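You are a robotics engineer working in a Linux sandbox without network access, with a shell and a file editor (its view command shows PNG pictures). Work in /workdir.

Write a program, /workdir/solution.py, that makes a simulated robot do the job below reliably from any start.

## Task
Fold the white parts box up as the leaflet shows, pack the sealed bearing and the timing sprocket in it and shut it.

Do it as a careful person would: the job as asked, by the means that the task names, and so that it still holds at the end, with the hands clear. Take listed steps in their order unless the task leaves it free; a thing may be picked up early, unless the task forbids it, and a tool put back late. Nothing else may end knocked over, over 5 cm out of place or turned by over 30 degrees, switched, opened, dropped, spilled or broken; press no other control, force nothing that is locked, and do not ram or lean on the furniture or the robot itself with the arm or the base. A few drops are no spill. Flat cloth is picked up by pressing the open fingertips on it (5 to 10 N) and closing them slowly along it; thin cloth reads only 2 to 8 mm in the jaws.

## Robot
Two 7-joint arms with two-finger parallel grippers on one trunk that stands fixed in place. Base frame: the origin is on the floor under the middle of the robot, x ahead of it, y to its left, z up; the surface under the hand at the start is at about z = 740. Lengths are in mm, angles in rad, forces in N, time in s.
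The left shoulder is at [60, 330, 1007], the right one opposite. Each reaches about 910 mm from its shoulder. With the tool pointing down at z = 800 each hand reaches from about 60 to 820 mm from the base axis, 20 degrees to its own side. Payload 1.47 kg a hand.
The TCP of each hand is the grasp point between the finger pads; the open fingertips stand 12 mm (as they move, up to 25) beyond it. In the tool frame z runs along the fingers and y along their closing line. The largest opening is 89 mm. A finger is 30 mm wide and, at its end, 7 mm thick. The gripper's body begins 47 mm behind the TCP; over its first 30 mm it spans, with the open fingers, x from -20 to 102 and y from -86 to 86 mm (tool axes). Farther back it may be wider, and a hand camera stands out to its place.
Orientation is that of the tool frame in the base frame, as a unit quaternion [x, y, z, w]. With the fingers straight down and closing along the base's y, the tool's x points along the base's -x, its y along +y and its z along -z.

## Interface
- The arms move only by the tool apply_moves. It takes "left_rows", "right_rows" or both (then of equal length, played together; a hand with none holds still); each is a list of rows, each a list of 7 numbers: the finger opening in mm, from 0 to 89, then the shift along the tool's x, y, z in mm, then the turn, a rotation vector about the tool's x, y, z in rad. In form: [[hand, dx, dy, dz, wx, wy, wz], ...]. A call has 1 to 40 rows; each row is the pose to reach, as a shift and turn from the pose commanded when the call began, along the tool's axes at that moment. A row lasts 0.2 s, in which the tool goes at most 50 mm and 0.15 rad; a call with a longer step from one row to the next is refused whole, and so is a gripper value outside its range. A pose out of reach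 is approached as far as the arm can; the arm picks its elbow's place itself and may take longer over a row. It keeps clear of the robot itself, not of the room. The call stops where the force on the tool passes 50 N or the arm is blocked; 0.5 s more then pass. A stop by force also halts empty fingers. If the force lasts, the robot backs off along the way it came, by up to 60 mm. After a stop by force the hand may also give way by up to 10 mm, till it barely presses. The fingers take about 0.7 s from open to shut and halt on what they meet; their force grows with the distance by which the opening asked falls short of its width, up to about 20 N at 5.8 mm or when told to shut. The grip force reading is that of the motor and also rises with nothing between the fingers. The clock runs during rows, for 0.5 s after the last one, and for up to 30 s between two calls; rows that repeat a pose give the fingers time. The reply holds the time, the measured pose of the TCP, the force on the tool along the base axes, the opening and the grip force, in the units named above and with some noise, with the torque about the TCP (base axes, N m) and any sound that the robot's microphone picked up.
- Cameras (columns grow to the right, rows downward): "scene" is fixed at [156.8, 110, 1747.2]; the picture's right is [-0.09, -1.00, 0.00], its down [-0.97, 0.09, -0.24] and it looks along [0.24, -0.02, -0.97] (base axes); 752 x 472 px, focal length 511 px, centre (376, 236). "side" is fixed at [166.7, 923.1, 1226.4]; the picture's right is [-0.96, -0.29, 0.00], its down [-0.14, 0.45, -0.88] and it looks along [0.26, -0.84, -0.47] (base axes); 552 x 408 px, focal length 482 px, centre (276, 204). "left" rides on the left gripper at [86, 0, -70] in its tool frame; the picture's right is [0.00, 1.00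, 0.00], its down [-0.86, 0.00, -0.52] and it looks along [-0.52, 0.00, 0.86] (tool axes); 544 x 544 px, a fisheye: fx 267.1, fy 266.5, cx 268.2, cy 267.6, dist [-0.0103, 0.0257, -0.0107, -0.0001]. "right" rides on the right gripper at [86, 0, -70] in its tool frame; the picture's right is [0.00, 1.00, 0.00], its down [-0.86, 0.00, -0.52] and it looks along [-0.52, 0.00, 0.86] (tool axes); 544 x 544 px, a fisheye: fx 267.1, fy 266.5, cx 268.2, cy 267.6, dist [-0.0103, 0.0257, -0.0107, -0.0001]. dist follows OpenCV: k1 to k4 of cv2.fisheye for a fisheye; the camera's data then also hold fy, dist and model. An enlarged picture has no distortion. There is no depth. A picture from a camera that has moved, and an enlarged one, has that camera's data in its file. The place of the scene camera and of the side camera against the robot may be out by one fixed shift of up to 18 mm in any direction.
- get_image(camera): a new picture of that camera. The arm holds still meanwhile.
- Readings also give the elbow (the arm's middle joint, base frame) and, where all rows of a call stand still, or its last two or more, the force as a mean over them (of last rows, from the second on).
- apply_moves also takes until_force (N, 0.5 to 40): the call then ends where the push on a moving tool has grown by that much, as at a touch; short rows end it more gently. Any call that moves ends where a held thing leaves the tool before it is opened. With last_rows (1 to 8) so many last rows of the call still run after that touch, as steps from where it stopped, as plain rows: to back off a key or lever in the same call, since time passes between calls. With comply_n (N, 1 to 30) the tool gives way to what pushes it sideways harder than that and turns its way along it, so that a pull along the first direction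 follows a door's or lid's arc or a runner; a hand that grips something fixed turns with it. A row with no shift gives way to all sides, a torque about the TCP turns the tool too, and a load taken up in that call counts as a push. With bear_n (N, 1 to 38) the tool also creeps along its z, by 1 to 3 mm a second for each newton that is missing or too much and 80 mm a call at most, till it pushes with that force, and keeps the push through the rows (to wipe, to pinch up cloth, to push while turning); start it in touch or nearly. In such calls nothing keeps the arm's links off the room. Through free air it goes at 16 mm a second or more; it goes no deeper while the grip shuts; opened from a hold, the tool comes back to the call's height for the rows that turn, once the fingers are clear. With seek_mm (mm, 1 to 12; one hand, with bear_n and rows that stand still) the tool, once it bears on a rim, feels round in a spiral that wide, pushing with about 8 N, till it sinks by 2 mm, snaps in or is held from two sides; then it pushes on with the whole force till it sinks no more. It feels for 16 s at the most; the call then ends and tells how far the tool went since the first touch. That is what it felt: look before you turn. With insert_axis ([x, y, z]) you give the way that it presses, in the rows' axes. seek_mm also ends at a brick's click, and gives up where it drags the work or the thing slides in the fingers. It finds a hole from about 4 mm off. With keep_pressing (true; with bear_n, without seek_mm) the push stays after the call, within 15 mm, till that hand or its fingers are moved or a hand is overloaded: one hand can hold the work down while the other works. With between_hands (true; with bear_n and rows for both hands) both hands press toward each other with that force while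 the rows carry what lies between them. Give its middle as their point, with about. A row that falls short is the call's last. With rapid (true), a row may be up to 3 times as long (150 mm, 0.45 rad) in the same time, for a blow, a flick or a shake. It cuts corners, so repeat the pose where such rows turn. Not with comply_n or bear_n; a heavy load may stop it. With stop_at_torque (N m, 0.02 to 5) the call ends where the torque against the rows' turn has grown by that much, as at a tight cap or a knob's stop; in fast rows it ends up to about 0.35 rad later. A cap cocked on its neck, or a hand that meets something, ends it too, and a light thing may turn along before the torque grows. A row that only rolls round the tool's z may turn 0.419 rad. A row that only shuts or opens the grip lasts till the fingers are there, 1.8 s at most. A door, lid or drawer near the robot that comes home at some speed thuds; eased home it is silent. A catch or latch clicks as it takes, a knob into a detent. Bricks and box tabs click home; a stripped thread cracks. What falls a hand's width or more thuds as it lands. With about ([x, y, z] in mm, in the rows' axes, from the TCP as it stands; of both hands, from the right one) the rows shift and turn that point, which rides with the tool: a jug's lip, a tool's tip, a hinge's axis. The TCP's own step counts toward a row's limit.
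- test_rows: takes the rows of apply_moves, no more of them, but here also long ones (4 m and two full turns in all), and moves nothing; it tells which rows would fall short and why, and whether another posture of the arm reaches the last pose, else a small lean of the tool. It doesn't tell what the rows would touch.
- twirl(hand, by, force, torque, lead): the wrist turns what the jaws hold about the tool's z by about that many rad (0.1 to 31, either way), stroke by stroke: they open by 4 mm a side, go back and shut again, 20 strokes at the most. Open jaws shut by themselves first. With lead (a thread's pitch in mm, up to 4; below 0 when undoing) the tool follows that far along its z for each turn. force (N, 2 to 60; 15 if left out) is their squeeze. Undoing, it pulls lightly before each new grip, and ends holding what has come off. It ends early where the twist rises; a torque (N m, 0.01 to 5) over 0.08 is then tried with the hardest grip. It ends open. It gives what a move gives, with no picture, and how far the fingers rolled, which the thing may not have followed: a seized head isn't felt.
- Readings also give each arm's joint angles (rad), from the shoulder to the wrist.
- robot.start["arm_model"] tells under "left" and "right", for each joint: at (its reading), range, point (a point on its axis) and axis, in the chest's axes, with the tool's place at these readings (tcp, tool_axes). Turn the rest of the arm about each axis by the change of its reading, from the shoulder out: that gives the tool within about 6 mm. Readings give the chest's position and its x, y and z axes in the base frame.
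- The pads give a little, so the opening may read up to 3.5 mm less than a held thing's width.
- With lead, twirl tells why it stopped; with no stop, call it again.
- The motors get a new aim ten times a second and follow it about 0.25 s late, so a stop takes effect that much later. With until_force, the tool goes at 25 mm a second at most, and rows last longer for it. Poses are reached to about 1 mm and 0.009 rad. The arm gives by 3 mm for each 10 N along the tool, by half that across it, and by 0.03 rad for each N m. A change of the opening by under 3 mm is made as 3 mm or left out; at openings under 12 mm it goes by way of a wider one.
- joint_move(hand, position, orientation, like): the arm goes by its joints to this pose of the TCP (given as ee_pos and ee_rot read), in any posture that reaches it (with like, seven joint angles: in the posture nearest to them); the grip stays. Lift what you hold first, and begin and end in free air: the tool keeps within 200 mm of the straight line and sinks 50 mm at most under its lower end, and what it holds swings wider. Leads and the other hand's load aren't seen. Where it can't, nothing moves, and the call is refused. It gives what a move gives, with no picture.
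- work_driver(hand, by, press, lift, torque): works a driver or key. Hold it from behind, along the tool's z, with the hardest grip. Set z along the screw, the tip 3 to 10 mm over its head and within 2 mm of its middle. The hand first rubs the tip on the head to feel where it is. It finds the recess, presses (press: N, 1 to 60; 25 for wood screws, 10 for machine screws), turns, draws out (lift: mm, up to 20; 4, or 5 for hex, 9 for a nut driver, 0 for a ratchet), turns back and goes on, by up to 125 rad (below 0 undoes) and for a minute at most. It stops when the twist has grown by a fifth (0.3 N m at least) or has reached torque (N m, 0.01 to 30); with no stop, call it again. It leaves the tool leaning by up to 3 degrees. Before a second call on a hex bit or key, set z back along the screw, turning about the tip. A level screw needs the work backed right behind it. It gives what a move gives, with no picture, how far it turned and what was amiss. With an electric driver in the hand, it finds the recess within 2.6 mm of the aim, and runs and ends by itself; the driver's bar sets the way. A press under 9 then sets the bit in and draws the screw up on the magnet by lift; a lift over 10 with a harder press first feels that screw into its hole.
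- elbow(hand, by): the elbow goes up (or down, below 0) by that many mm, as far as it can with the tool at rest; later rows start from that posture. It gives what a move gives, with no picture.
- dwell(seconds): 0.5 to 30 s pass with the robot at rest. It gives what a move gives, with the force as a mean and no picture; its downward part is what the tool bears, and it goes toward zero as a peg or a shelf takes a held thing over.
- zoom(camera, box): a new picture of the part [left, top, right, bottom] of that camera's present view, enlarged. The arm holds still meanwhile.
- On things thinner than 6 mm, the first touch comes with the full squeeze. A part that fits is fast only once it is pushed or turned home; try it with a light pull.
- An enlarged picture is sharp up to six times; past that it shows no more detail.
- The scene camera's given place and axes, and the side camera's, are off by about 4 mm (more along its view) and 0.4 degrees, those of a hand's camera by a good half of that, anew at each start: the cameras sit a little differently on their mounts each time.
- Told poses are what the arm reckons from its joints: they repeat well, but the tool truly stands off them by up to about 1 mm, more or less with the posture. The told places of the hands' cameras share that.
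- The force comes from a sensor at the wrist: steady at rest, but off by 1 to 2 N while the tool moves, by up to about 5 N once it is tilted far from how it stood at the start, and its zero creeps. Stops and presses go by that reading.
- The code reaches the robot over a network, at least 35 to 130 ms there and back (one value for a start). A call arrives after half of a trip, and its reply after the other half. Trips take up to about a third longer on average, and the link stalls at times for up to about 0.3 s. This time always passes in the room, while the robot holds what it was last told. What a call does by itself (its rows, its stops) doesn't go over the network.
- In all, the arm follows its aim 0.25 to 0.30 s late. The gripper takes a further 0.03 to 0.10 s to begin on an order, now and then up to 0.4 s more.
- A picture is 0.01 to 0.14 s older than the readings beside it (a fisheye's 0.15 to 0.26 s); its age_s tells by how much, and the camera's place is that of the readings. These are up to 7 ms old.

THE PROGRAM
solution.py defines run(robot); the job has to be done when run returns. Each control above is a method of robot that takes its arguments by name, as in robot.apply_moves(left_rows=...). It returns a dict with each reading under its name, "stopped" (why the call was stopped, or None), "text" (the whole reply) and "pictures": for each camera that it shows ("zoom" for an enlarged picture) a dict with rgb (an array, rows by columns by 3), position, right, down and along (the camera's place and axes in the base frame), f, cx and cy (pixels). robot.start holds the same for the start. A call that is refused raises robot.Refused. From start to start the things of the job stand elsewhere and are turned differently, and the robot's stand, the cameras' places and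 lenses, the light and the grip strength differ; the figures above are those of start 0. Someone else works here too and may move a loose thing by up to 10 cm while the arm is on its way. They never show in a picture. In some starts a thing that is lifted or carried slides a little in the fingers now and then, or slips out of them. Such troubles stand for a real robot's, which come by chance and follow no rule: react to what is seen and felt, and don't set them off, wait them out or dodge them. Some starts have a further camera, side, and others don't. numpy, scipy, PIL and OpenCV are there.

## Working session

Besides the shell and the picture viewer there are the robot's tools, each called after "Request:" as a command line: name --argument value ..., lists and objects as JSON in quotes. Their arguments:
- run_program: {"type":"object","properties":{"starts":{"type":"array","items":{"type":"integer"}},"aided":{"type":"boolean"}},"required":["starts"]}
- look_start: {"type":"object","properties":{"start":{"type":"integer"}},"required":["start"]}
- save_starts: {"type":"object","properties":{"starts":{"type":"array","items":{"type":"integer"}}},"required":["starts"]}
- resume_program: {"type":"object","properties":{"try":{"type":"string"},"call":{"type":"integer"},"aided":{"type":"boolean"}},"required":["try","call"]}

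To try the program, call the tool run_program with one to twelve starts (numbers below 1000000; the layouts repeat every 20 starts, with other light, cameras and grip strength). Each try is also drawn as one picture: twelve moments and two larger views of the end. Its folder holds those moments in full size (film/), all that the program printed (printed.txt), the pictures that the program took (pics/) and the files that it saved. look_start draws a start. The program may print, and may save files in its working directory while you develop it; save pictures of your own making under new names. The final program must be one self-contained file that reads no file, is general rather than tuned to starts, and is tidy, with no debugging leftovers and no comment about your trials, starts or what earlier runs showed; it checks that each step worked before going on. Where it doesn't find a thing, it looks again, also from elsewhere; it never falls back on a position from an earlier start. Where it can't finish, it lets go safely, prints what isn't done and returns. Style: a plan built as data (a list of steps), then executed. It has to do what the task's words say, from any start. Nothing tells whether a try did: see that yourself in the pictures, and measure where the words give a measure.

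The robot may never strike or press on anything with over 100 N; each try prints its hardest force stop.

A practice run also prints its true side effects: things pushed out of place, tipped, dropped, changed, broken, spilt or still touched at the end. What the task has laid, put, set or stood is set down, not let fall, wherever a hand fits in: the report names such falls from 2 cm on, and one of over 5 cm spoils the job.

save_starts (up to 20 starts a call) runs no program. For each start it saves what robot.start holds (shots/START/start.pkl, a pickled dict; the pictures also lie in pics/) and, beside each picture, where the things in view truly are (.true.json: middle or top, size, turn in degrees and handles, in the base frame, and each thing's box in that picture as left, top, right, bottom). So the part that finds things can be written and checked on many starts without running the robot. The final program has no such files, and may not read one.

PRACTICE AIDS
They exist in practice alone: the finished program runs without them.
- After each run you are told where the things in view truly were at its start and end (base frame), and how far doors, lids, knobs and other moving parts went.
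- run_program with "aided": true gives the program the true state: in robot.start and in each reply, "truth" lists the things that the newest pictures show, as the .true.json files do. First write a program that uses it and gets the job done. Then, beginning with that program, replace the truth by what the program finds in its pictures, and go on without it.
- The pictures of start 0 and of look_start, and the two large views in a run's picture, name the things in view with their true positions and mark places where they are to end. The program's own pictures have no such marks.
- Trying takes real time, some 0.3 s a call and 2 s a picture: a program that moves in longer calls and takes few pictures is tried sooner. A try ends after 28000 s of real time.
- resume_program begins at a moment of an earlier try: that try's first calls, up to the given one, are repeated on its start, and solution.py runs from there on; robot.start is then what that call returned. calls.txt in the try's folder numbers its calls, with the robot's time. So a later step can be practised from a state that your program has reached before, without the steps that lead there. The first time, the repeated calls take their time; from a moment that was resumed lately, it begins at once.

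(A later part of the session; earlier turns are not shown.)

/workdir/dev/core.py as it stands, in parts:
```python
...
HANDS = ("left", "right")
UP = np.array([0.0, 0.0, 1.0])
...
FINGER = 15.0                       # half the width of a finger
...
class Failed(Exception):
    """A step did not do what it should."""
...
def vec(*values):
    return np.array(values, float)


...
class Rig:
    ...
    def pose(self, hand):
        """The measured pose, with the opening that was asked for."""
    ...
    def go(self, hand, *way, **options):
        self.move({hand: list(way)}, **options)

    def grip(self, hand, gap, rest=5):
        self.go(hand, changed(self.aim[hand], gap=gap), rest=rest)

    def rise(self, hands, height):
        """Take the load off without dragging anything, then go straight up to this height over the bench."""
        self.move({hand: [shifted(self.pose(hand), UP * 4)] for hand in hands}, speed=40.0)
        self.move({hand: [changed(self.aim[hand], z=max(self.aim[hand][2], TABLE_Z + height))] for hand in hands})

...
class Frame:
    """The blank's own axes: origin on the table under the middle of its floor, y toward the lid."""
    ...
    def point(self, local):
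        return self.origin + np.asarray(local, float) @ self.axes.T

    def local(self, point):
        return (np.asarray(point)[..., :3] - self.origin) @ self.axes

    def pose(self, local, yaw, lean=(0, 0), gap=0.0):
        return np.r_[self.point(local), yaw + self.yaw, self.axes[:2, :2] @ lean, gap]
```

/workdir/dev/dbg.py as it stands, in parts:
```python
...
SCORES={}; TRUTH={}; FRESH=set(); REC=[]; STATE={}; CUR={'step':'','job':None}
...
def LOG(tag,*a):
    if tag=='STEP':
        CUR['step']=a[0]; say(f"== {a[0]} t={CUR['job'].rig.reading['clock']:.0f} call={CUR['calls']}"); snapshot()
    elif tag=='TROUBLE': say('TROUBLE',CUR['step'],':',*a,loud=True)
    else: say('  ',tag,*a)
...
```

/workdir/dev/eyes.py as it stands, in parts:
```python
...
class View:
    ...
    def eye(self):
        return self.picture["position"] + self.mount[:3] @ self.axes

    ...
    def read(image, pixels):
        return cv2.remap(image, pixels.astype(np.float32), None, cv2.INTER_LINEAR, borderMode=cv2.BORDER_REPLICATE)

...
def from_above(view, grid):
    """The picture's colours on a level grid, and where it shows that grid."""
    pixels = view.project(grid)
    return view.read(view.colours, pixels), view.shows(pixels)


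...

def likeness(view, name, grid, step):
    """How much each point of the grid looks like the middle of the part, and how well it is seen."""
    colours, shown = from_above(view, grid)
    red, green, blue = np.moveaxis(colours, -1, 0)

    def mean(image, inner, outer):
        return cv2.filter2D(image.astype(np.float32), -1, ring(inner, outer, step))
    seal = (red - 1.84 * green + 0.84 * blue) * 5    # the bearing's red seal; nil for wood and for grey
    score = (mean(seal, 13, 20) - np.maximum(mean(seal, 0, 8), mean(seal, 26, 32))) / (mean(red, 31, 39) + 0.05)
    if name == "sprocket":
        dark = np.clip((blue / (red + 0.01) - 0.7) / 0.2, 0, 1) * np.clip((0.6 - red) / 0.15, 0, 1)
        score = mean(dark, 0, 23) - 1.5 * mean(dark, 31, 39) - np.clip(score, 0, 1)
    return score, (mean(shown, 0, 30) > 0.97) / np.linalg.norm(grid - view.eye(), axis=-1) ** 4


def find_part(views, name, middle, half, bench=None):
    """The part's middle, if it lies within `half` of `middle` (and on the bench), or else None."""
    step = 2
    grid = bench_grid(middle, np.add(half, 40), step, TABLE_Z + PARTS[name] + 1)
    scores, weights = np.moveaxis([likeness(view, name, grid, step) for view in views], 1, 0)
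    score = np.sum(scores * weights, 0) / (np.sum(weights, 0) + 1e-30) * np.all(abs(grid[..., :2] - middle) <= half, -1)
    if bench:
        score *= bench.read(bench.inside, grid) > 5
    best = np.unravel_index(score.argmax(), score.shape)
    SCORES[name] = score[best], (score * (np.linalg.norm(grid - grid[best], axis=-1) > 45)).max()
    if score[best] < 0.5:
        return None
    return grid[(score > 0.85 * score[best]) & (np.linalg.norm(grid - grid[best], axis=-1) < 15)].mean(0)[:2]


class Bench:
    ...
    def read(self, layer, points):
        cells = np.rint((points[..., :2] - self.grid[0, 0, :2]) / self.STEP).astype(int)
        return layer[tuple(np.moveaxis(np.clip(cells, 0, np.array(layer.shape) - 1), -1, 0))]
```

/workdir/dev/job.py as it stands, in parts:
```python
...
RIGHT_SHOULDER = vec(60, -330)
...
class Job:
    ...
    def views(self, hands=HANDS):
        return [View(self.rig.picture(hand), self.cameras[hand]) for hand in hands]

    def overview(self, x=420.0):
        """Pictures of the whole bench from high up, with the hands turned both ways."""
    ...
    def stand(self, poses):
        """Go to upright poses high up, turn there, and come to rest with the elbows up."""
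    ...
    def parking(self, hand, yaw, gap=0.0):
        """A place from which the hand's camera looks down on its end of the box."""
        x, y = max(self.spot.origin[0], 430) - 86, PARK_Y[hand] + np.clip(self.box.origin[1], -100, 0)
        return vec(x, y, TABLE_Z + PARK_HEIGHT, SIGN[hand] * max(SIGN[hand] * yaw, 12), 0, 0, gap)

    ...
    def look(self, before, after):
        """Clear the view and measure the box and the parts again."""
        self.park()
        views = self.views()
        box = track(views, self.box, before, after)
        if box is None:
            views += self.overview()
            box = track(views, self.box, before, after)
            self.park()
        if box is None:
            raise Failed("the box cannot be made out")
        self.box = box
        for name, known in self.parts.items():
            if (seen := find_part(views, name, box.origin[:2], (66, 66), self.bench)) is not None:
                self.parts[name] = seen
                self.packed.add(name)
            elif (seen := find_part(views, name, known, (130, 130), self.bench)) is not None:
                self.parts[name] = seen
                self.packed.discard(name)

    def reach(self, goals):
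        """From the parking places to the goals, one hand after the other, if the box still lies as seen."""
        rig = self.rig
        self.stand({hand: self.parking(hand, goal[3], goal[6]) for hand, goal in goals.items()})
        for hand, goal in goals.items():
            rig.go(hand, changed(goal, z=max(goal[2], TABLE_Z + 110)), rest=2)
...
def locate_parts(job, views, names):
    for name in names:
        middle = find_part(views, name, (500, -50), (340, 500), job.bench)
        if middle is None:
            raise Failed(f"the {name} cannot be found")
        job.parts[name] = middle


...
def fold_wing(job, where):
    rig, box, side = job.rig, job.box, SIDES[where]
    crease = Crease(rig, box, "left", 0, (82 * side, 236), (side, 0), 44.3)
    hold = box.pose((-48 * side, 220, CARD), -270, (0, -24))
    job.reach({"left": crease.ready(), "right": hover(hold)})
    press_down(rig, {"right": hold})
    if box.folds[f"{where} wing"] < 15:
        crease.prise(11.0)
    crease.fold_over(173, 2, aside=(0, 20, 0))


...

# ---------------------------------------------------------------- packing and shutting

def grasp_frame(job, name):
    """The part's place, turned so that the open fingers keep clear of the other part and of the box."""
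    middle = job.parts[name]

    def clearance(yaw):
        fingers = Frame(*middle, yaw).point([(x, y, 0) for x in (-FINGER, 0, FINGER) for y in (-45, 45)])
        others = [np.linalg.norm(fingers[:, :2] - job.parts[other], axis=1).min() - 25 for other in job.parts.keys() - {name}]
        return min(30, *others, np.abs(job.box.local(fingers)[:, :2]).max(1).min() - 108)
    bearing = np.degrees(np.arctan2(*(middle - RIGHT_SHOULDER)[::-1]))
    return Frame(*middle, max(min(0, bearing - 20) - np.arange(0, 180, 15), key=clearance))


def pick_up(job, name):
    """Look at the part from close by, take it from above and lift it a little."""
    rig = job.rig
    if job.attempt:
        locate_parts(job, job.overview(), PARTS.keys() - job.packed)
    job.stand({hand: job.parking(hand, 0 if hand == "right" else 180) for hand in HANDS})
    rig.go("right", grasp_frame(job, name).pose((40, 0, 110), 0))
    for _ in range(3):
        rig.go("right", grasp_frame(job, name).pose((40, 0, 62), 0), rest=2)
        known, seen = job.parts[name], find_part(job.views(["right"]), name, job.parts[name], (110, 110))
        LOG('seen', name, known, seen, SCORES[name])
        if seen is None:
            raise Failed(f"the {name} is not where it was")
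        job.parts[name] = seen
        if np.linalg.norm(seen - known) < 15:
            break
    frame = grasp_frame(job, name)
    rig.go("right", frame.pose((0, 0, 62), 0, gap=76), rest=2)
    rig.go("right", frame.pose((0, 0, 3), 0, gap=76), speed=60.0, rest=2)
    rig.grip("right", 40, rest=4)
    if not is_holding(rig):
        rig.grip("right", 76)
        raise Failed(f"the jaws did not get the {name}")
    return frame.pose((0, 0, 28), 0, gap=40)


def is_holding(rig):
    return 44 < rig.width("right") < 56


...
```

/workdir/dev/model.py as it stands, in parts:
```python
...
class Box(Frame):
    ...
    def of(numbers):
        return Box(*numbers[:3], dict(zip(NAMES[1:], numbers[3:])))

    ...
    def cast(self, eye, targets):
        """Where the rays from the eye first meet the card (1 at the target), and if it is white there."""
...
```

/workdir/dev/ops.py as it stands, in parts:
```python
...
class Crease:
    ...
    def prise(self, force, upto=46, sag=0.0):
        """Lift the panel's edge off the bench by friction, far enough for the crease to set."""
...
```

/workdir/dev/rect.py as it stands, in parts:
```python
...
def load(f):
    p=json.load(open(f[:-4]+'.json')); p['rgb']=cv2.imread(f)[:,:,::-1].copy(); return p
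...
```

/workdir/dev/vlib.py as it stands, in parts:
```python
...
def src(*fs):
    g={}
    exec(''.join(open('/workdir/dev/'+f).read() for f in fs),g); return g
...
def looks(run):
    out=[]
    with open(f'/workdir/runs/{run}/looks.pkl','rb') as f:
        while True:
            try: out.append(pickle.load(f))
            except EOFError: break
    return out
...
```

```bash
cd /workdir/dev; cat vlib.py; cat > /tmp/a.py <<'E'
import json,glob,numpy as np
for s in range(20):
    T={}
    for f in glob.glob(f'/workdir/shots/{s}/**/*.true.json',recursive=True):
        t=json.load(open(f)); t=t['things'] if isinstance(t,dict) else t
        for x in t: T[x['name']]=x
    o=[s]
    for n in T:
        if n in('white parts box','sealed bearing','timing sprocket') or 'box' not in n:
            c=np.array(T[n].get('centre',T[n].get('top')))
            o.append(f"{n[-8:]} {c[0]:.0f},{c[1]:.0f} y{T[n].get('yaw',0):.0f} d{np.hypot(c[0]-60,c[1]+330):.0f}")
    print(*sorted(map(str,o)),sep=' | ')
E
python3 /tmp/a.py
```

```text
import json,glob,pickle,sys
import numpy as np, cv2
from PIL import Image
np.set_printoptions(precision=2,suppress=True,linewidth=200)
def src(*fs):
    g={}
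    exec(''.join(open('/workdir/dev/'+f).read() for f in fs),g); return g
def start(i): return pickle.load(open(f'/workdir/shots/{i}/start.pkl','rb'))
def truth(i):
    T={}
    for f in glob.glob(f'/workdir/shots/{i}/pics/*.true.json'):
        d=json.load(open(f)); d=d['things'] if isinstance(d,dict) else d
        for t in d: T[t['name'].replace('white parts box','').strip() or 'box']=t
    return T
def project(pic,P):
    d=P-np.array(pic['position']); x=d@pic['right']; y=d@pic['down']; z=d@pic['along']
    r=np.hypot(x,y); t=np.arctan2(r,z); k=pic['dist']
    td=t*(1+k[0]*t**2+k[1]*t**4+k[2]*t**6+k[3]*t**8)/np.maximum(r,1e-9)
    return np.stack([pic['f']*x*td+pic['cx'],pic['fy']*y*td+pic['cy']],-1)
def looks(run):
    out=[]
    with open(f'/workdir/runs/{run}/looks.pkl','rb') as f:
        while True:
            try: out.append(pickle.load(f))
            except EOFError: break
    return out
def views(g,r):
    vs=[]
    for p,m,t in zip(r['pics'],r['mounts'],r['tints']):
        c=g['Camera'](); c.mount[:]=m; c.tint=t
        vs.append(g['View'](dict(p,rgb=cv2.imdecode(p['rgb'],1)),c))
    return vs
def draw(v,box=None,k=1.0,crop=(0,0,544,400)):
    im=np.ascontiguousarray(np.asarray(v.picture['rgb'])); im=cv2.resize(im,None,fx=k,fy=k,interpolation=cv2.INTER_CUBIC)
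    if box is not None:
        i,px,n=v.outline(box); d=v.drops(px,n,np.array([-.8,0,.8])).max(1)
        for p,x in zip(px,d): cv2.circle(im,tuple(int(round((c+.5)*k-.5)) for c in p),1,(0,220,0) if x>.18 else (255,0,0),-1)
    a,b,c,d=(int(x*k) for x in crop); return im[b:d,a:c]
 bearing 465,-147 y-23 d444 | 0 | arts box 485,130 y24 d626 | sprocket 294,-72 y38 d348
 bearing 283,-21 y126 d381 | 1 | arts box 394,214 y22 d638 | leaflet 719,174 y-101 d830 | sprocket 432,-149 y-154 d414
 bearing 656,-306 y4 d596 | 2 | arts box 522,-58 y9 d536 | sprocket 668,-232 y-91 d616
 bearing 275,-210 y142 d246 | 3 | arts box 470,31 y22 d546 | sprocket 545,-210 y-62 d500
 bearing 436,-235 y-146 d388 | 4 | arts box 394,109 y-4 d552 | leaflet 789,228 y-78 d918 | sprocket 522,-245 y61 d470
 bearing 432,-228 y-127 d386 | 5 | arts box 463,173 y-4 d645 | sprocket 561,-124 y-180 d542
 bearing 505,-143 y167 d483 | 6 | arts box 498,159 y5 d656 | sprocket 593,-74 y-31 d591
 bearing 323,-253 y-153 d274 | 7 | arts box 490,57 y1 d579 | sprocket 423,-283 y103 d366
 bearing 449,-127 y-120 d439 | 8 | arts box 466,94 y30 d587 | leaflet 807,268 y-81 d957 | sprocket 681,-139 y62 d650
 bearing 372,-219 y-23 d331 | 9 | arts box 423,107 y28 d568 | leaflet 804,167 y-77 d895 | sprocket 550,-269 y38 d494
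 bearing 474,-251 y-131 d421 | 10 | arts box 578,-23 y21 d602 | sprocket 670,-269 y-104 d613
 bearing 436,-96 y75 d443 | 11 | arts box 494,223 y9 d703 | sprocket 531,-137 y-98 d509
 bearing 635,-197 y-134 d590 | 12 | arts box 514,125 y-18 d643 | sprocket 471,-218 y19 d426
 bearing 541,-216 y-160 d494 | 13 | arts box 535,61 y-21 d615 | sprocket 730,-181 y-112 d686
 bearing 290,-230 y-171 d251 | 14 | arts box 386,69 y8 d515 | leaflet 644,175 y-91 d772 | sprocket 499,-281 y106 d442
 bearing 494,-111 y-134 d486 | 15 | arts box 406,133 y-5 d578 | sprocket 576,-114 y164 d559
 bearing 410,-139 y-41 d399 | 16 | arts box 564,100 y-2 d663 | sprocket 536,-243 y-106 d484
 bearing 416,-100 y-39 d424 | 17 | arts box 504,113 y-19 d627 | leaflet 830,259 y-89 d969 | sprocket 602,-87 y-48 d594
 bearing 589,-173 y-23 d552 | 18 | arts box 508,129 y-11 d641 | sprocket 460,-121 y37 d451
 bearing 444,-61 y78 d469 | 19 | arts box 501,184 y40 d677 | sprocket 652,-184 y-47 d610
```

```bash
cd /workdir/runs; cat > ../dev/stat.py <<'E'
import sys,re
for r in sys.argv[1:]:
    L=open(f'/workdir/runs/{r}/log.txt').read().split('== ')[1:]
    o=[]
    for b in L:
        h=b.split('\n')[0].rsplit(' t=',1)[0]
        n=len(re.findall(r'^   (?:seen \[|LOST)',b,re.M)); p=re.findall(r'prise \S+ \[.*?\] \[\s*(\S+)',b)
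        t=re.findall(r'TROUBLE.* : (.*)',b)
        if n>1 or len(p)>1 or t: o.append(f"{h}: looks {n} prise {p} {t}")
    print(r,re.findall(r'END.*',L[-1]),'prise F',re.findall(r'prise \S+ \[.*?\] \[\s*(\S+)',''.join(L)),'confirm min',min(re.findall(r'confirm (\S+)',''.join(L))),'agree min',min(re.findall(r'agree (\S+)',''.join(L))));[print('    ',x) for x in o]
    print('    ',re.findall(r'true.*',L[-1])[-1][:170])
E
python3 ../dev/stat.py 054_start*
```

```text
054_start10 ['END t= 1026.2'] prise F ['9.7', '9.4', '4.6', '9.', '10.', '5.4'] confirm min 0.63 agree min 0.84
     slide the blank to a free place: looks 2 prise [] []
     true [477.8 -96.1   1.1] S-=89 S+=89 Ef-=90 Ef+=90 Eb-=90 Eb+?90 F=89 T=90 I=90 B?88 L=93 W-=98 W+=98 P=86 b[-35.8  -1.2  12. ] s[33.2 -1.5 13. ] tilt 0
054_start11 ['END t= 1034.5'] prise F ['10.4', '9.4', '4.7', '11.2', '11.1', '5.2'] confirm min 0.63 agree min 0.93
     slide the blank to a free place: looks 2 prise [] []
     true [474.3 -95.4   1.1] S-=89 S+=89 Ef-=90 Ef+=90 Eb-=89 Eb+?89 F=89 T=89 I=90 B?88 L=93 W-=96 W+=98 P=87 b[-35.3   0.1  12. ] s[33.7 -1.3 13. ] tilt 0
054_start12 ['END t= 1006.6'] prise F ['11.3', '8.9', '5.', '0.1', '8.8', '9.7', '5.6'] confirm min 0.60 agree min 0.93
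     roll the inner wall down till its tabs click: looks 2 prise [] []
     fold the near wing: looks 1 prise ['0.1', '8.8'] []
     true [510.5 -94.1   0.7] S-=89 S+=89 Ef-=90 Ef+=90 Eb-=90 Eb+?90 F=89 T=90 I=89 B?88 L=93 W-=96 W+=97 P=86 b[-34.5   1.5  12. ] s[33.5  0.7 13. ] tilt 0
054_start13 ['END t= 1002.9'] prise F ['10.3', '10.5', '4.8', '0.1', '11.3', '9.6', '5.4'] confirm min 0.79 agree min 0.92
     fold the near wing: looks 1 prise ['0.1', '11.3'] []
     pack the sprocket: looks 4 prise [] ['a move was cut short (out of reach)', 'the sprocket cannot be found', 'the sprocket cannot be found', 'the sprocket cannot be found']
     true [509.2 -90.4   0. ] S-=89 S+=89 Ef-=90 Ef+=90 Eb-=90 Eb+?89 F=89 T=90 I=90 B?41 L=39 W-=98 W+=98 P=59 b[-37.2  -1.6  12. ] s[220.8 -90.6  10. ] tilt 0
054_start14 ['END t= 993.9'] prise F ['10.6', '10.', '4.9', '0.2', '9.4', '10.9', '5.2'] confirm min 0.67 agree min 0.85
     move the bearing out of the way: looks 1 prise [] ['the jaws did not get the bearing']
     fold the near wing: looks 1 prise ['0.2', '9.4'] []
     true [353.6 -99.4   0.7] S-=89 S+=89 Ef-=90 Ef+=90 Eb-?89 Eb+?88 F=89 T=89 I=90 B=88 L=93 W-=96 W+=98 P=86 b[-34.6  -1.2  12. ] s[34.4 -1.  13. ] tilt 0
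054_start2 ['END t= 965.1'] prise F ['10.', '10.3', '5.2', '9.4', '9.2', '5.8'] confirm min 0.65 agree min 0.87
     true [511.3 -96.4   1.1] S-=89 S+=89 Ef-=90 Ef+=90 Eb-=90 Eb+?90 F=89 T=90 I=89 B?88 L=93 W-=97 W+=98 P=86 b[-35.3   0.1  12. ] s[33.7 -0.3 13. ] tilt 0
054_start6 ['END t= 1067.2'] prise F ['10.3', '10.3', '5.1', '9.1', '10.4', '11.3'] confirm min 0.64 agree min 0.90
     move the bearing out of the way: looks 2 prise [] ['the jaws did not get the bearing']
     slide the blank to a free place: looks 2 prise [] []
     true [450.8 -96.6   1.1] S-=89 S+=89 Ef-=90 Ef+=90 Eb-=90 Eb+?88 F=89 T=89 I=90 B?88 L=93 W-=96 W+=98 P=87 b[-36.8  -0.7  12. ] s[34.2 -2.  13. ] tilt 0
054_start9 ['END t= 1018.2'] prise F ['9.6', '10.', '4.5', '0.3', '5.6', '9.7', '5.3'] confirm min 0.65 agree min 0.92
     move the bearing out of the way: looks 1 prise [] ['the jaws did not get the bearing']
     fold the near wing: looks 1 prise ['0.3', '5.6'] []
     true [451.5 -95.1   1.8] S-=89 S+=89 Ef-=90 Ef+=90 Eb-=90 Eb+?89 F=89 T=89 I=90 B?88 L=93 W-=97 W+=98 P=86 b[-34.6  -0.8  12. ] s[33.5 -0.9 13. ] tilt 0
```

```bash
cd /workdir/dev; ./lg 054_start9 'shut the lid' 'END' 230;  ./lg 054_start14 'shut the lid' 'END' 230; ./lg 054_start2 'roll the' 'slide the lid' 200
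```

```text
== shut the lid t=963 call=520
 confirm 0.65 moved 1.2
 over | L [0.1 45.1 79.5] F[0. 0.8 0.3] w0 R [0.2 -96.9 38.1] F[0.1 -1. 0.1] w0 | F=90 T=89 I=90 B=90 L=61 W-=97 W+=98 P=57 [-0.9 -0.8] 0
 flap | L [0.1 45.5 79. ] F[0.2 0.2 -0.3] w0 R [-0.3 -88. 102.3] F[-0.4 0. 0.3] w0 | F=89 T=89 I=90 B=88 L=72 W-=97 W+=98 P=57 [-0.9 -0.8] 0
 aimed | L [0. 98.6 38.2] F[0.1 3.1 -0.1] w0 R [0.4 -79.2 88.9] F[-0.9 -3.3 1.4] w0 | F=89 T=89 I=90 B=86 L=76 W-=97 W+=98 P=90 [-0.6 -0.4] 0
 in | L [-0. 98.1 38.2] F[0.4 3.2 -0.5] w0 R [0.5 -83.1 59.7] F[0.2 -4. 0.6] w0 | F=89 T=89 I=90 B=87 L=84 W-=97 W+=98 P=93 [-0.5 -0.1] 0
 pressed | L [-0.2 97.6 38.2] F[0. 0.5 -0.2] w0 R [-0.6 -66.7 54. ] F[-0.2 0. 0. ] w0 | F=89 T=89 I=90 B=88 L=93 W-=97 W+=98 P=86 [-0.6 -1.1] 0
 true [451.5 -95.1 1.8] F=89 T=89 I=90 B?88 L=93 W-=97 W+=98 P=86 b[-34.6 -0.8 12. ] s[33.5 -0.9 13. ] tilt 0
 seen [452.1 -95.6 1.7] F=89 T=88 I=91 B=86 L=94 W-=96 W+=99 P=84 agree 0.99
 VISION ERR [0.6 -0.5 -0.1] {'S-': 5}
 parts b[-35.3 2.2] s[33.7 2.7] ['bearing', 'sprocket']
END t= 1018.2
== shut the lid t=941 call=536
 confirm 0.67 moved 1.8
 over | L [0.1 45. 78.7] F[0.3 0.2 0.5] w0 R [-0.5 -96.9 38. ] F[0.2 -0.7 0.2] w0 | F=89 T=89 I=90 B=90 L=61 W-=97 W+=98 P=56 [-0.2 -1.4] 0
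 flap | L [-0.1 45.1 78.4] F[0.2 -0.1 -0.5] w0 R [-0.2 -86.6 102.9] F[1.5 -0.5 0.9] w0 | F=89 T=89 I=90 B=88 L=72 W-=97 W+=98 P=56 [-0.2 -1.4] 0
 aimed | L [-0.2 98.5 37.5] F[-0.1 2.4 -0.3] w0 R [0.5 -78.8 89.2] F[1.2 -4.1 1.8] w0 | F=89 T=89 I=90 B=86 L=76 W-=97 W+=98 P=93 [-0.2 -1.1] 0
 in | L [-0.2 98.2 37.7] F[-0.1 3.5 0. ] w0 R [0.5 -82.4 60.3] F[1.5 -4.7 1.1] w0 | F=89 T=89 I=90 B=87 L=84 W-=96 W+=98 P=95 [-0.2 -0.4] 0
 pressed | L [-0.3 97.1 37.5] F[-0.2 0. -0.3] w0 R [-0.2 -66. 53.9] F[1.6 -0.1 0.5] w0 | F=89 T=89 I=90 B=88 L=93 W-=96 W+=98 P=86 [-0.5 -2.1] 0
 true [353.6 -99.4 0.7] F=89 T=89 I=90 B=88 L=93 W-=96 W+=98 P=86 b[-34.6 -1.2 12. ] s[34.4 -1. 13. ] tilt 0
 seen [354.7 -100.1 0.9] F=89 T=88 I=91 B=86 L=95 W-=97 W+=99 P=86 agree 0.99
 parts b[-36.5 2.4] s[36.2 2.3] ['bearing', 'sprocket']
END t= 993.9
== roll the inner wall down till its tabs click t=467 call=254
 confirm 0.80 moved 1.3
 bear [-4. 2.7 5. ]
 bear [-4.2 2.8 5.1]
 bear [-2.7 3.5 3. ]
 roll | L [-0.7 38.6 7. ] F[2.6 -3.3 23. ] w0 R [-0. -145.5 59.5] F[0.4 0.3 -0.3] w62 |
 roll | L [-0.8 38.7 7. ] F[2.4 -3.1 23.3] w0 R [-0.4 -121.4 62.1] F[-0. -0.2 -0.1] w62 |
 roll | L [-0.8 38.7 7. ] F[2.4 -3.1 23.1] w0 R [-0.2 -92.7 53.4] F[0.3 -0.3 0.2] w62 |
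 roll | L [-0.9 38.8 7. ] F[2.4 -3. 23.3] w0 R [0. -74.3 36.6] F[0.3 -0.2 1.4] w63 |
 roll | L [-0.9 38.8 7. ] F[2.3 -3.1 23.5] w0 R [0.1 -71.9 28. ] F[0.5 0.3 2.7] w50 |
 MSG stopped in row 5 (right hand): the held thing left the tool; the commanded pose is now the measured one
 FAIL right [0.1 -74.5 24.1] [501.6 -75.7 764.1 -179.6 -0. -23. 38.2] [0.9 1. 2.3] [0.6 0.4 -0.2 2.2 0.8 0.6 -0.3]
 roll | L [-1.3 38.8 7.5] F[-0.3 0.1 1.2] w0 R [-0.1 -75.2 22.1] F[-0.1 1.2 3. ] w39 |
 roll | L [-1.2 38.6 7.5] F[0.2 -0.9 1.4] w0 R [-0.1 -78.9 19.1] F[0.1 1.7 2.7] w29 |
 roll | L [-1.2 38.6 7.5] F[0.1 -0.7 1.6] w0 R [0.4 -78.4 17.9] F[-0.4 0. 3.3] w29 |
 roll | L [-1.2 38.6 7.5] F[-0.2 -0.1 1.6] w0 R [0.1 -78.9 5. ] F[0.3 -1.1 0.3] w32 |
 roll | L [-1.2 38.8 7.5] F[0.1 0.6 1.6] w0 R [0.7 -83.6 6. ] F[-0.3 -1.6 0.7] w16 |
 roll | L [-1.2 38.7 7.5] F[-0. -0.2 1.3] w0 R [1. -88.2 6.3] F[-1.6 -0.3 4.9] w9 |
 roll | L [-1.2 38.6 7.5] F[-0.2 -0.4 1.3] w0 R [0.2 -87.5 4.5] F[-0.1 -0.1 0.1] w14 |
 roll | L [-1.2 38.6 7.5] F[-0.3 -0.6 1.3] w0 R [-0. -87.4 13.7] F[-0.1 -0.2 0. ] w14 |
 roll | L [-1. 38.7 7.5] F[0.3 -0. 1.2] w0 R [-0. -88.1 14.4] F[-0.3 0. -0.1] w9 |
 roll | L [-1.5 38.7 7.5] F[0.7 -0.1 0.4] w0 R [0.8 -87.7 14.1] F[-9.7 -4.7 22.7] w9 |
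 above | L [-1.2 38.6 7.5] F[-0.2 -0.7 1.3] w0 R [-0.1 -88.1 65.3] F[0. 0. 0.] w0 |
 MSG heard: click, click
 bear [2.3 0.4 0.5]
 bear [2.1 0.9 -1.4]
 bear [-0.4 0.6 -0.4]
 pressed | L [-1.2 38.6 7.5] F[0.1 -0.5 1. ] w0 R [-1.6 -89.1 55. ] F[0.4 -0.6 8.4] w0 |
 bear [3. 0. 0.7]
 bear [-1.1 0.1 1.6]
 bear [-0.4 0.1 0.2]
 pressed | L [-1.2 38.6 7.5] F[0.5 -0.4 0.7] w0 R [-1.6 -88.9 54.5] F[0.4 -0.1 15.8] w0 |
 bear [0. -1. 4.4]
 bear [-0.9 -1. 1.7]
 bear [-2.5 -0.5 2.2]
 pressed | L [-1.3 38.6 7.5] F[0.3 -0.6 0.5] w0 R [-1.6 -89.3 54.2] F[2.5 0.5 22.8] w0 |
 bear [-1.7 -2.9 8.4]
 bear [-4.9 -1.3 4.7]
 bear [-2.7 -1.4 1.9]
 pressed | L [-1.4 38.7 7.5] F[0.4 -0.7 0.4] w0 R [-1.8 -89.2 53.8] F[2.7 1.4 32.1] w0 |
 true [502.3 -1.4 0.4] F=89 T=90 I=89 b[151.4 -305.8 9. ] s[51.2 -326. 10. ] tilt 0
 seen [500.9 -1. 0.2] F=84 T=83 I=82 agree 0.96
 VISION ERR [-1.5 0.4 -0.3] {'F': -5, 'T': -8, 'I': -7}
 parts b[153.1 -304.3] s[53.4 -327.3] []
== slide the lid within easy reach t=554 call=307
```

```bash
cd /workdir/dev; ./lg 054_start12 'raise the front' 'slide the lid' 200 | grep -v '^ bear'; ./lg 054_start12 'fold the near wing' 'fold the far wing' 200; ./lg 054_start9 'fold the near wing' 'fold the flap' 200
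```

```text
== raise the front wall t=397 call=222
 confirm 0.94 moved 0.4
 touch [106.6 1.2] [3.5 1. ]
 seat [106.4 0.4] [4.3 3.2]
 bite [106.1 0.5] [4.2 1.5]
 seat [106. 0.5] [2.8 2.9]
 bite [105.6 0.5] [4.8 1.3]
 prise -2.2 [72.4 70.4] [5. 2.8]
 over | L [-0.9 39.8 7. ] F[1.1 -0.3 23.5] w0 R [-0.6 -33. 57.3] F[-0.3 0.2 2.2] w0 |
 hook | L [-0.9 39.8 7. ] F[1. -0.3 23.5] w0 R [0.3 -39.1 26.5] F[-0. 1.2 5.1] w0 |
 true [503.6 17.4 -2.2] F=50 T=51 I=14 b[139.7 -209.1 9. ] s[-57.5 -286.9 10. ] tilt 0
 seen [503.6 16.9 -2.3] F=51 T=39 I=27 W-=1 agree 0.93
 VISION ERR [0. -0.5 -0.1] {'T': -11, 'I': 13}
 parts b[139.4 -207.8] s[-56.7 -287. ] []
== roll the inner wall down till its tabs click t=458 call=254
 confirm 0.91 moved 0.5
 true [509.3 2.9 -0.7] F=50 T=51 I=14 b[128.1 -198.4 9. ] s[-71.1 -270.7 10. ] tilt 0
 seen [508.9 2.5 -0.7] F=51 T=39 I=27 W-=1 agree 0.93
 VISION ERR [-0.4 -0.3 0. ] {'T': -12, 'I': 13}
 parts b[127.9 -197.5] s[-70.4 -270.9] []
 confirm 0.90 moved 0.4
 roll | L [-0.2 38.5 7. ] F[3.7 -3. 22.3] w0 R [-0.4 -144.6 58.9] F[-0.7 0.2 -0.3] w62 |
 roll | L [-0.3 38.6 7. ] F[3.6 -2.9 22.3] w0 R [-0.9 -120.7 61.6] F[-0.5 -0.2 -0.1] w62 |
 roll | L [-0.4 38.7 7. ] F[3.4 -2.8 22.6] w0 R [-1. -92. 53.4] F[-0.4 -0.5 0.4] w62 |
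 roll | L [-0.5 38.7 7. ] F[3.1 -2.8 22.7] w0 R [-0.7 -74.3 36.2] F[-0.3 -0.5 0.8] w62 |
 roll | L [-0.5 38.7 7. ] F[3.3 -2.7 22.6] w0 R [-0.5 -71.1 27.5] F[-1.4 0.2 2. ] w50 |
 roll | L [-0.5 38.8 7. ] F[3.3 -2.8 22.6] w0 R [-0. -75.2 24. ] F[-1.3 0.7 3.5] w38 |
 roll | L [-0.5 38.8 7. ] F[3.1 -2.5 22.6] w0 R [0.3 -78.3 21.7] F[-1.8 1. 4. ] w30 |
 roll | L [-0.6 38.8 7. ] F[3. -2.8 22.6] w0 R [0.4 -77.8 19.8] F[-0.1 -0.1 2.9] w30 |
 roll | L [-0.6 38.8 7. ] F[2.9 -2.4 22.7] w0 R [0.1 -77.1 6.1] F[0.2 0.9 1.1] w32 |
 roll | L [-0.7 38.9 7. ] F[2.8 -2.3 22.9] w0 R [-0.1 -83.5 6.8] F[-0.8 -2. 2.7] w18 |
 roll | L [-1. 39.3 7.4] F[1.5 -1.1 24.5] w0 R [-1.1 -83.6 8.8] F[1. -2.1 -5.6] w16 |
 roll | L [-1.1 39.4 7.1] F[1.9 -1.4 23.5] w0 R [-0.2 -83.3 6.4] F[-0.3 1.7 -0.6] w19 |
 roll | L [-1.1 39.4 7.1] F[1.7 -1.5 23.5] w0 R [-0.1 -85.1 6.3] F[1.6 8.2 0.6] w14 |
 roll | L [-1.2 39.3 7.1] F[1.6 -1.3 23.5] w0 R [0. -87.5 6.2] F[-0.3 0.8 1.6] w9 |
 roll | L [-1.2 39.3 7.1] F[1.4 -1.3 23.7] w0 R [-0.7 -87. 5.1] F[-0.3 -0.2 -0.3] w14 |
 roll | L [-1.2 39.3 7.1] F[1.4 -1.2 23.8] w0 R [-0.2 -87.1 15.2] F[-0.5 -0.1 -0.2] w14 |
 roll | L [-1.2 39.3 7.1] F[1.4 -1. 23.8] w0 R [-0.4 -87.2 15.2] F[0. -0.7 -0.5] w9 |
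 roll | L [-1.2 39.4 7.1] F[2.3 -1.5 22.8] w0 R [-0.5 -87.2 15.1] F[-10.1 -5.5 21.6] w9 |
 above | L [-1.2 39.4 7.1] F[1.4 -1.2 23.8] w0 R [-0.5 -88. 66. ] F[0. 0. 0.] w0 |
 MSG heard: click, click
 pressed | L [-1.2 39.4 7.1] F[1.5 -1.1 23.7] w0 R [-2.3 -89. 55.1] F[-0.2 -0.1 8.2] w0 |
 pressed | L [-1.3 39.4 7.1] F[1.7 -1.1 23.5] w0 R [-2.1 -88.8 54.7] F[-0.6 -0.3 15.5] w0 |
 pressed | L [-1.3 39.4 7.1] F[1.7 -1.4 23.4] w0 R [-2.1 -88.7 54.3] F[1.8 1.3 22.6] w0 |
 pressed | L [-1.4 39.4 7.1] F[1.9 -1.3 23.2] w0 R [-2.3 -88.6 53.9] F[1.8 0.8 31.6] w0 |
 true [507.3 4.1 -0.7] F=89 T=90 I=89 b[130.1 -199.6 9. ] s[-69. -272. 10.] tilt 0
 seen [507.3 4.3 -0.7] F=90 T=87 I=91 W-=1 agree 1.00
 parts b[129.6 -199.1] s[-68.6 -272.6] []
== slide the lid within easy reach t=570 call=327
== fold the near wing t=595 call=344
 confirm 0.98 moved 0.5
 bear [-4.9 -5.8 -1.4]
 bear [-3.5 -2.9 2.7]
 touch [42.3 0.8] [3. 0.8]
 seat [42.3 0.2] [5. 4.6]
 bear [-2.6 1.5 2.5]
 bear [-0.6 1.6 2.1]
 bear [-0.7 1.7 2.2]
 bite [42.4 1.2] [7.5 -0.2]
 seat [42.6 0.2] [4.9 5. ]
 bear [-4.2 2. 2.9]
 bear [-0.9 0.8 2.5]
 bear [-1.9 0.3 1.6]
 bite [42.2 1.2] [9.1 0.4]
 prise -2.1 [20. 35.1] [0.1 0.2]
 touch [42.1 1.6] [2.4 0.4]
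 seat [42.3 0.4] [4.7 4.8]
 bear [-2.4 2.1 2.8]
 bear [-2.1 0.2 2.1]
 bear [-2.2 0.2 2.1]
 bite [42.4 1.5] [7.3 -0.1]
 seat [42.2 0.4] [4.1 4.6]
 bear [-4.4 2.1 3. ]
 bear [-1.2 0.9 1.8]
 bear [-1.2 0.8 1.9]
 bite [42. 1.7] [11.4 0.1]
 prise -2.3 [22.1 36.1] [8.8 5.7]
 over 173 [-32.2 9.5] [-0.3 4.2]
 true [512.5 -90.4 0. ] F=89 T=90 I=89 W-=96 b[122.5 -106.6 9. ] s[-77.5 -176.6 10. ] tilt 0
 seen [512.6 -90. -0.3] F=90 T=87 I=91 W-=97 agree 0.99
 parts b[122.2 -106.1] s[-76.8 -177.1] []
== fold the far wing t=692 call=395
== fold the near wing t=584 call=321
 confirm 0.91 moved 1.4
 bear [-6. -6.6 1.4]
 bear [-3.2 -4.9 3.5]
 bear [-1.8 -2.4 2.3]
 touch [42.4 1.5] [2.7 0.5]
 seat [42.5 0.3] [5.7 5. ]
 bear [-3. 0.6 2.6]
 bear [-1.7 2.5 2.8]
 bear [-0.3 1.5 1.7]
 bite [42.3 0.7] [7.9 0.3]
 seat [42.4 0.3] [5.5 4.5]
 bear [-2.8 1.4 1.9]
 bear [-2.3 0.6 3. ]
 bear [-1.3 1.4 3. ]
 bite [42. 1.4] [9.7 -1. ]
 prise -2.3 [20.1 35.1] [0.3 -0.2]
 touch [41.7 0.8] [5.3 1. ]
 seat [41.7 0.3] [5.6 4.4]
 bear [-2.5 2.6 2.2]
 bear [-1.7 1.7 2.2]
 bear [-0.7 0.5 1.3]
 bite [41.6 1.2] [8.8 0.7]
 seat [41.5 0.3] [5.7 4.3]
 bear [-3. 2. 2.5]
 bear [-1.7 1.3 2.3]
 bear [-1.7 1.2 2.2]
 bite [41.1 1. ] [10.9 -0.2]
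 prise -3.2 [21.5 33.6] [5.6 0.1]
 over 173 [-31.4 8.5] [0.1 4. ]
 true [453.3 -88.9 0.4] F=89 T=89 I=90 W-=97 b[-84. -228.5 9. ] s[95.3 -180.8 10. ] tilt 0
 seen [453.4 -89.9 0.5] F=89 T=88 I=91 W-=98 agree 0.97
 parts b[-82.9 -228.2] s[96.4 -181.6] []
== fold the far wing t=690 call=376
 confirm 0.98 moved 1.0
 bear [-4.9 -7.8 4.7]
 bear [-3.6 -4.8 4.7]
 bear [-2.3 -3.3 3.4]
 touch [43. 1.5] [1.7 -0.1]
 seat [43. 0.4] [5.2 0. ]
 bear [1.2 -1.3 -4.1]
 bear [2.3 -1.1 -1.8]
 bear [0.3 0.1 0.4]
 bite [42.6 0.4] [7.9 1.6]
 seat [42. 0.4] [3.4 0.6]
 bear [2. -3. -5.2]
 bear [1.9 0.4 -1.7]
 bear [1.5 -1. -0.3]
 bite [41.9 0.5] [9.5 2.3]
 prise -2.4 [26.4 32. ] [9.7 3.2]
 over 173 [-31.8 7.3] [1.9 5.1]
 true [452.3 -89.1 1.1] F=89 T=89 I=90 W-=97 W+=98 b[-85.7 -227.3 9. ] s[94.2 -181.7 10. ] tilt 0
 seen [452.9 -90.1 1.2] F=89 T=88 I=91 W-=99 W+=98 agree 0.97
 parts b[-84.9 -227. ] s[94.9 -181.8] []
== fold the flap t=765 call=414
```

```bash
cd /workdir; python3 - <<'E'
import json,glob
t=json.load(open(glob.glob('shots/1/pics/*scene.true.json')[0]))
t=t['things'] if isinstance(t,dict) else t
for x in t:
    if any(k in x['name'] for k in ('leaflet','back wall','flap')) or x['name']=='white parts box': print(x)
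E
ls -t v | head -60; ls v | grep -i leaf
```

```text
{'name': 'white parts box', 'centre': [394.0, 214.0, 741.0], 'size': [173.0, 183.0, 3.0], 'yaw': 22.0, 'tilt': 0, 'foot_top_z': [740.0, 743.0], 'box': [313, 175, 411, 265]}
{'name': 'white parts box back wall', 'centre': [350.0, 323.0, 741.0], 'moves': 'turns', 'axis': [0.93, 0.38, 0.0], 'pivot': [359.0, 299.0, 741.0], 'now': -0.0, 'shut_open': [90.0, 0.0], 'box': [289, 171, 328, 250]}
{'name': 'leaflet', 'centre': [719.0, 174.0, 873.0], 'size': [420.0, 193.0, 265.0], 'yaw': -101.0, 'tilt': 0, 'foot_top_z': [740.0, 1005.0], 'box': [357, 0, 587, 199]}
{'name': 'white parts box lid flap', 'centre': [267.0, 526.0, 741.0], 'handles': [[262.0, 539.0, 741.0]], 'moves': 'turns', 'axis': [0.93, 0.38, 0.0], 'pivot': [275.0, 507.0, 741.0], 'now': 0.0, 'shut_open': [90.0, 0.0], 'box': [193, 163, 228, 229]}
m.png
top.png
r.png
m2.png
leaf.png
all1.png
all0.png
leaf.png
```

View /workdir/v/leaf.png

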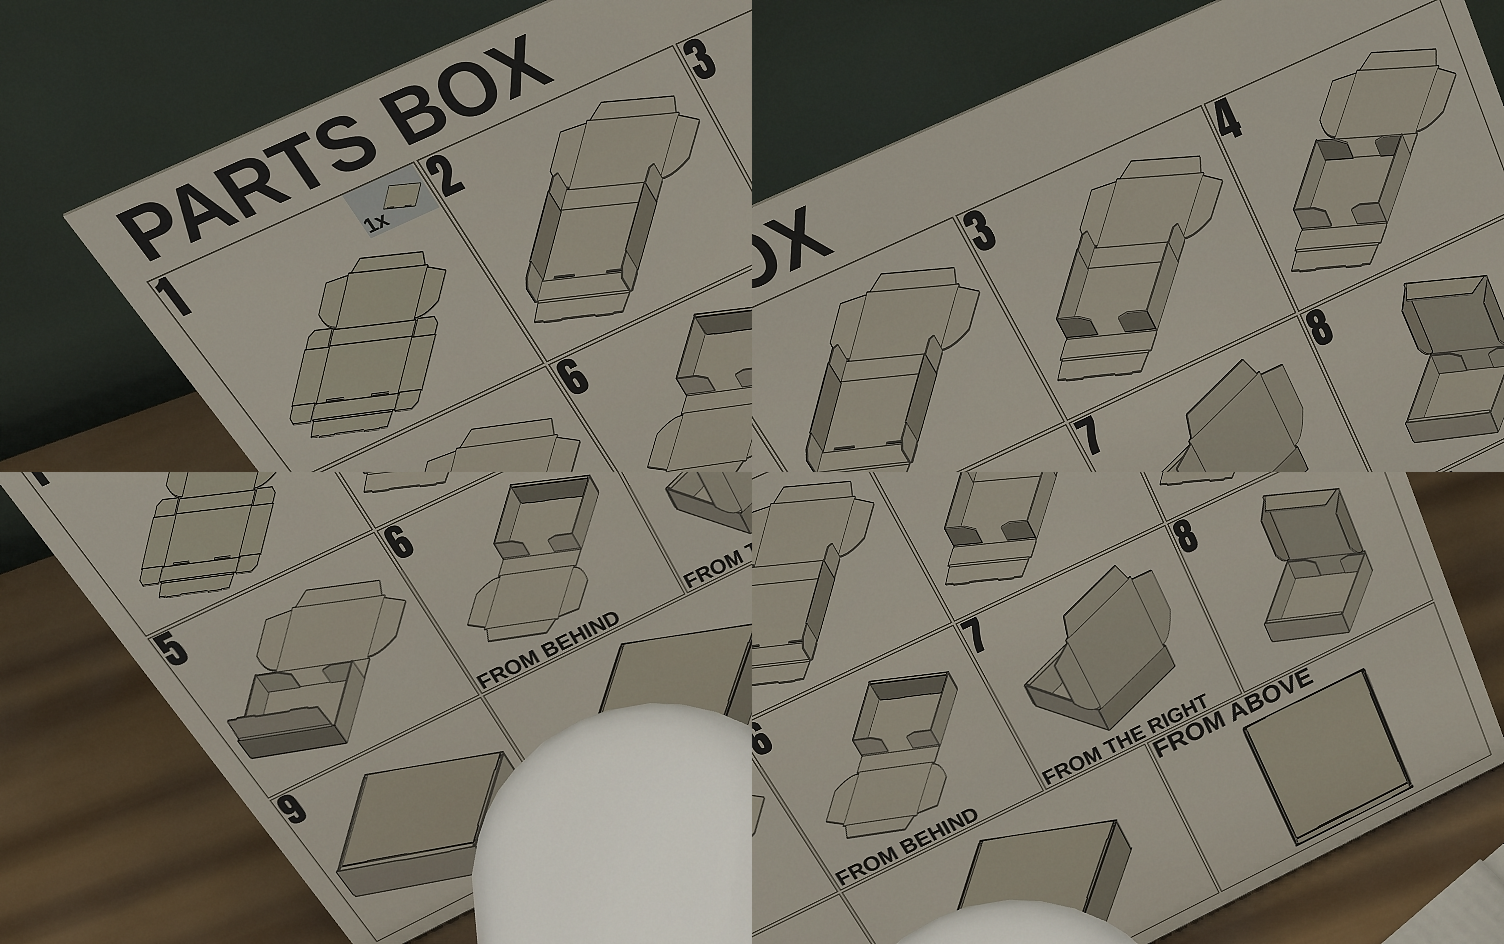

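```bash
cd /workdir/dev; cp -r /workdir/dev /workdir/dev_054; python3 - <<'E'
import re
s=open('eyes.py').read()
s=s.replace('''def likeness(view, name, grid, step):
    """How much each point of the grid looks like the middle of the part, and how well it is seen."""
    colours, shown = from_above(view, grid)
''','''def likeness(view, name, grid, step, box):
    """How much each point of the grid looks like the middle of the part, and how well it is seen."""
    colours, shown = from_above(view, grid)
    coarse = grid[::4, ::4]
    unhidden = np.float32(box.cast(view.eye(), coarse.reshape(-1, 3))[0] > 1).reshape(coarse.shape[:2])
''')
s=s.replace('''    return score, (mean(shown, 0, 30) > 0.97) / np.linalg.norm(grid - view.eye(), axis=-1) ** 4
''','''    unhidden = mean(cv2.resize(unhidden, shown.shape[::-1]), 0, 25)
    return score, (mean(shown, 0, 30) > 0.97) * ((unhidden + 0.1) / np.linalg.norm(grid - view.eye(), axis=-1)) ** 4
''')
s=s.replace('def find_part(views, name, middle, half, bench=None):','def find_part(views, name, middle, half, box, bench):')
s=s.replace("(and on the bench)","and on the bench")
s=s.replace('likeness(view, name, grid, step) for','likeness(view, name, grid, step, box) for')
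s=s.replace('''    if bench:
        score *= bench.read(bench.inside, grid) > 5
''','''    score *= bench.read(bench.inside, grid) > 5
''')
open('eyes.py','w').write(s)
s=open('job.py').read()
s=s.replace('''        for name, known in self.parts.items():
            if (seen := find_part(views, name, box.origin[:2], (66, 66), self.bench)) is not None:
                self.parts[name] = seen
                self.packed.add(name)
            elif (seen := find_part(views, name, known, (130, 130), self.bench)) is not None:
                self.parts[name] = seen
                self.packed.discard(name)
''','''        for name, known in self.parts.items():
            if self.sees(views, name, box.origin[:2], 66):
                self.packed.add(name)
            elif self.sees(views, name, known, 130):
                self.packed.discard(name)

    def sees(self, views, name, middle, half):
        """Whether the part shows within `half` of `middle`; if so, its place is noted."""
        seen = find_part(views, name, middle, np.broadcast_to(half, 2), self.box, self.bench)
        if seen is not None:
            self.parts[name] = seen
        return seen is not None
''')
s=s.replace('''        middle = find_part(views, name, (500, -50), (340, 500), job.bench)
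        if middle is None:
            raise Failed(f"the {name} cannot be found")
        job.parts[name] = middle
''','''        if not job.sees(views, name, (500, -50), (340, 500)):
            raise Failed(f"the {name} cannot be found")
''')
a=s.index('def grasp_frame'); b=s.index('def is_holding')
s=s[:a]+'''def grasp_frame(job, name):
    """The part's place, turned so that the hand reaches it and the open fingers keep clear of other things."""
    middle = job.parts[name]

    def clearance(yaw):
        frame = Frame(*middle, yaw)
        fingers = frame.point([(x, y, 0) for x in (-FINGER, 0, FINGER) for y in (-45, 45)])
        others = [np.linalg.norm(fingers[:, :2] - job.parts[other], axis=1).min() - 25
                  for other in job.parts.keys() - {name}]
        reach = 230 - abs(np.linalg.norm(frame.point(LOOKOUT)[:2] - RIGHT_SHOULDER) - 470)
        return min(30, reach, *others, np.abs(job.box.local(fingers)[:, :2]).max(1).min() - 108)
    heading = np.degrees(np.arctan2(*(middle - RIGHT_SHOULDER)[::-1]))
    return Frame(*middle, max(min(0, heading - 20) - np.arange(0, 255, 15), key=clearance))


def sight(job, name):
    """Bring the right hand's camera close over the part, and tell whether it shows there."""
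    rig = job.rig
    job.stand({hand: job.parking(hand, 0 if hand == "right" else 180) for hand in HANDS})
    rig.go("right", grasp_frame(job, name).pose(LOOKOUT + UP * 50, 0))
    for _ in range(3):
        known = job.parts[name]
        rig.go("right", grasp_frame(job, name).pose(LOOKOUT, 0), rest=2)
        if not job.sees(job.views(["right"]), name, known, 110):
            break
        LOG('seen', name, known, job.parts[name], SCORES[name])
        if np.linalg.norm(job.parts[name] - known) < 15:
            return True
    rig.rise(["right"], 120)
    return False


def pick_up(job, name):
    """Take the part from above, and tell the pose in which it is lifted a little."""
    rig = job.rig
    if not sight(job, name):
        locate_parts(job, job.overview(), [name])
        if not sight(job, name):
            raise Failed(f"the {name} is not where it was seen")
    frame = grasp_frame(job, name)
    rig.go("right", frame.pose((0, 0, 62), 0, gap=76), rest=2)
    rig.go("right", frame.pose((0, 0, 3), 0, gap=76), speed=60.0, rest=2)
    rig.grip("right", 40, rest=4)
    if not is_holding(rig):
        rig.grip("right", 76)
        raise Failed(f"the jaws did not get the {name}")
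    return frame.pose((0, 0, 28), 0, gap=40)


'''+s[b:]
s=s.replace('''# ---------------------------------------------------------------- packing and shutting

''','''# ---------------------------------------------------------------- packing and shutting

LOOKOUT = vec(40, 0, 62)    # where the fingertips stand, from a part, for the hand's camera to see it whole


''')
s=s.replace('''    if box.folds[f"{where} wing"] < 15:
        crease.prise(11.0)''','''    if box.folds[f"{where} wing"] < 15:
        crease.prise({"near": 13.0, "far": 11.0}[where])''')
open('job.py','w').write(s)
E
cat > /tmp/b.py <<'E'
import sys; sys.path.insert(0,'/workdir/dev')
from vlib import *
import zlib
g=src('core.py','model.py','eyes.py'); g['SCORES']={}
for run in sys.argv[1:]:
    st=pickle.load(open(f'/workdir/runs/{run}/state.pkl','rb')); d=pickle.loads(zlib.decompress(list(st.values())[-1][1]))
    B=g['Bench'].__new__(g['Bench']); B.grid=g['bench_grid']((500,0),(440,720),4,740.); B.inside,B.room=(x.astype(float) for x in d['bench'])
    L=[r for r in looks(run) if r['kind']=='look' and r['true'] is not None]
    print(run)
    mx={}
    for r in L:
        vs=views(g,r); box=g['Box'].of(r['true']); o=[]
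        for n in g['PARTS']:
            p=g['find_part'](vs,n,box.origin[:2],np.array((66,66)),box,B); sc=g['SCORES'][n]
            inside=n in r['parts'] and np.abs(box.local(np.array(r['parts'][n]))[:2]).max()<80
            if inside: o.append(f'{n[0]} IN {sc[0]:.2f}')
            else:
                mx['false in']=max(mx.get('false in',0),sc[0])
                if n in r['parts']:
                    p=g['find_part'](vs,n,np.array(r['parts'][n][:2]),np.array((130,130)),box,B); sc=g['SCORES'][n]
                    mx['min '+n]=min(mx.get('min '+n,9),sc[0]); mx['second']=max(mx.get('second',0),sc[1])
                    if p is not None: mx['err']=max(mx.get('err',0),np.linalg.norm(p-r['parts'][n][:2]))
        if o: print('  ',r['step'],o)
    print('  ',{k:round(float(v),2) for k,v in mx.items()})
    ov=[r for r in looks(run) if r['kind']=='' and len(r['pics'])==2 and r['step'].startswith('pack')]
    for a,b in zip(ov[::2],ov[1::2]):
        box=g['Box'].of(a['box']); print('   overview',g['find_part'](views(g,a)+views(g,b),'sprocket',(500,-50),np.array((340,500)),box,B),g['SCORES']['sprocket'])
E
python3 /tmp/b.py 054_start13 054_start14 054_start2 054_start10
```

```text
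054_start13
   pack the bearing ['b IN 1.03']
   pack the sprocket ['b IN 1.03']
   pack the sprocket ['b IN 0.99']
   pack the sprocket ['b IN 1.02']
   pack the sprocket ['b IN 1.01']
   {'false in': 0.32, 'min bearing': 1.44, 'second': 0.05, 'err': 4.0, 'min sprocket': 0.03}
   overview None (np.float64(0.3909094929695117), np.float64(0.33388770030260284))
   overview None (np.float64(0.38377857208251837), np.float64(0.3242203676911182))
   overview None (np.float64(0.40251994132995506), np.float64(0.31707701223142104))
054_start14
   pack the bearing ['b IN 1.19']
   pack the sprocket ['b IN 1.18', 's IN 0.95']
   shut the lid ['b IN 0.02', 's IN 0.04']
   {'false in': 0.31, 'min bearing': 1.64, 'second': 0.26, 'err': 4.96, 'min sprocket': 0.75}
054_start2
   pack the bearing ['b IN 1.09']
   pack the sprocket ['b IN 1.09', 's IN 0.94']
   shut the lid ['b IN 0.03', 's IN 0.04']
   {'false in': 0.32, 'min bearing': 0.23, 'second': 0.2, 'err': 6.32, 'min sprocket': 0.81}
054_start10
   pack the bearing ['b IN 1.04']
   pack the sprocket ['b IN 1.08', 's IN 0.96']
   shut the lid ['b IN 0.02', 's IN 0.02']
   {'false in': 0.33, 'min bearing': 1.55, 'second': 0.04, 'err': 2.47, 'min sprocket': 0.0}
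```

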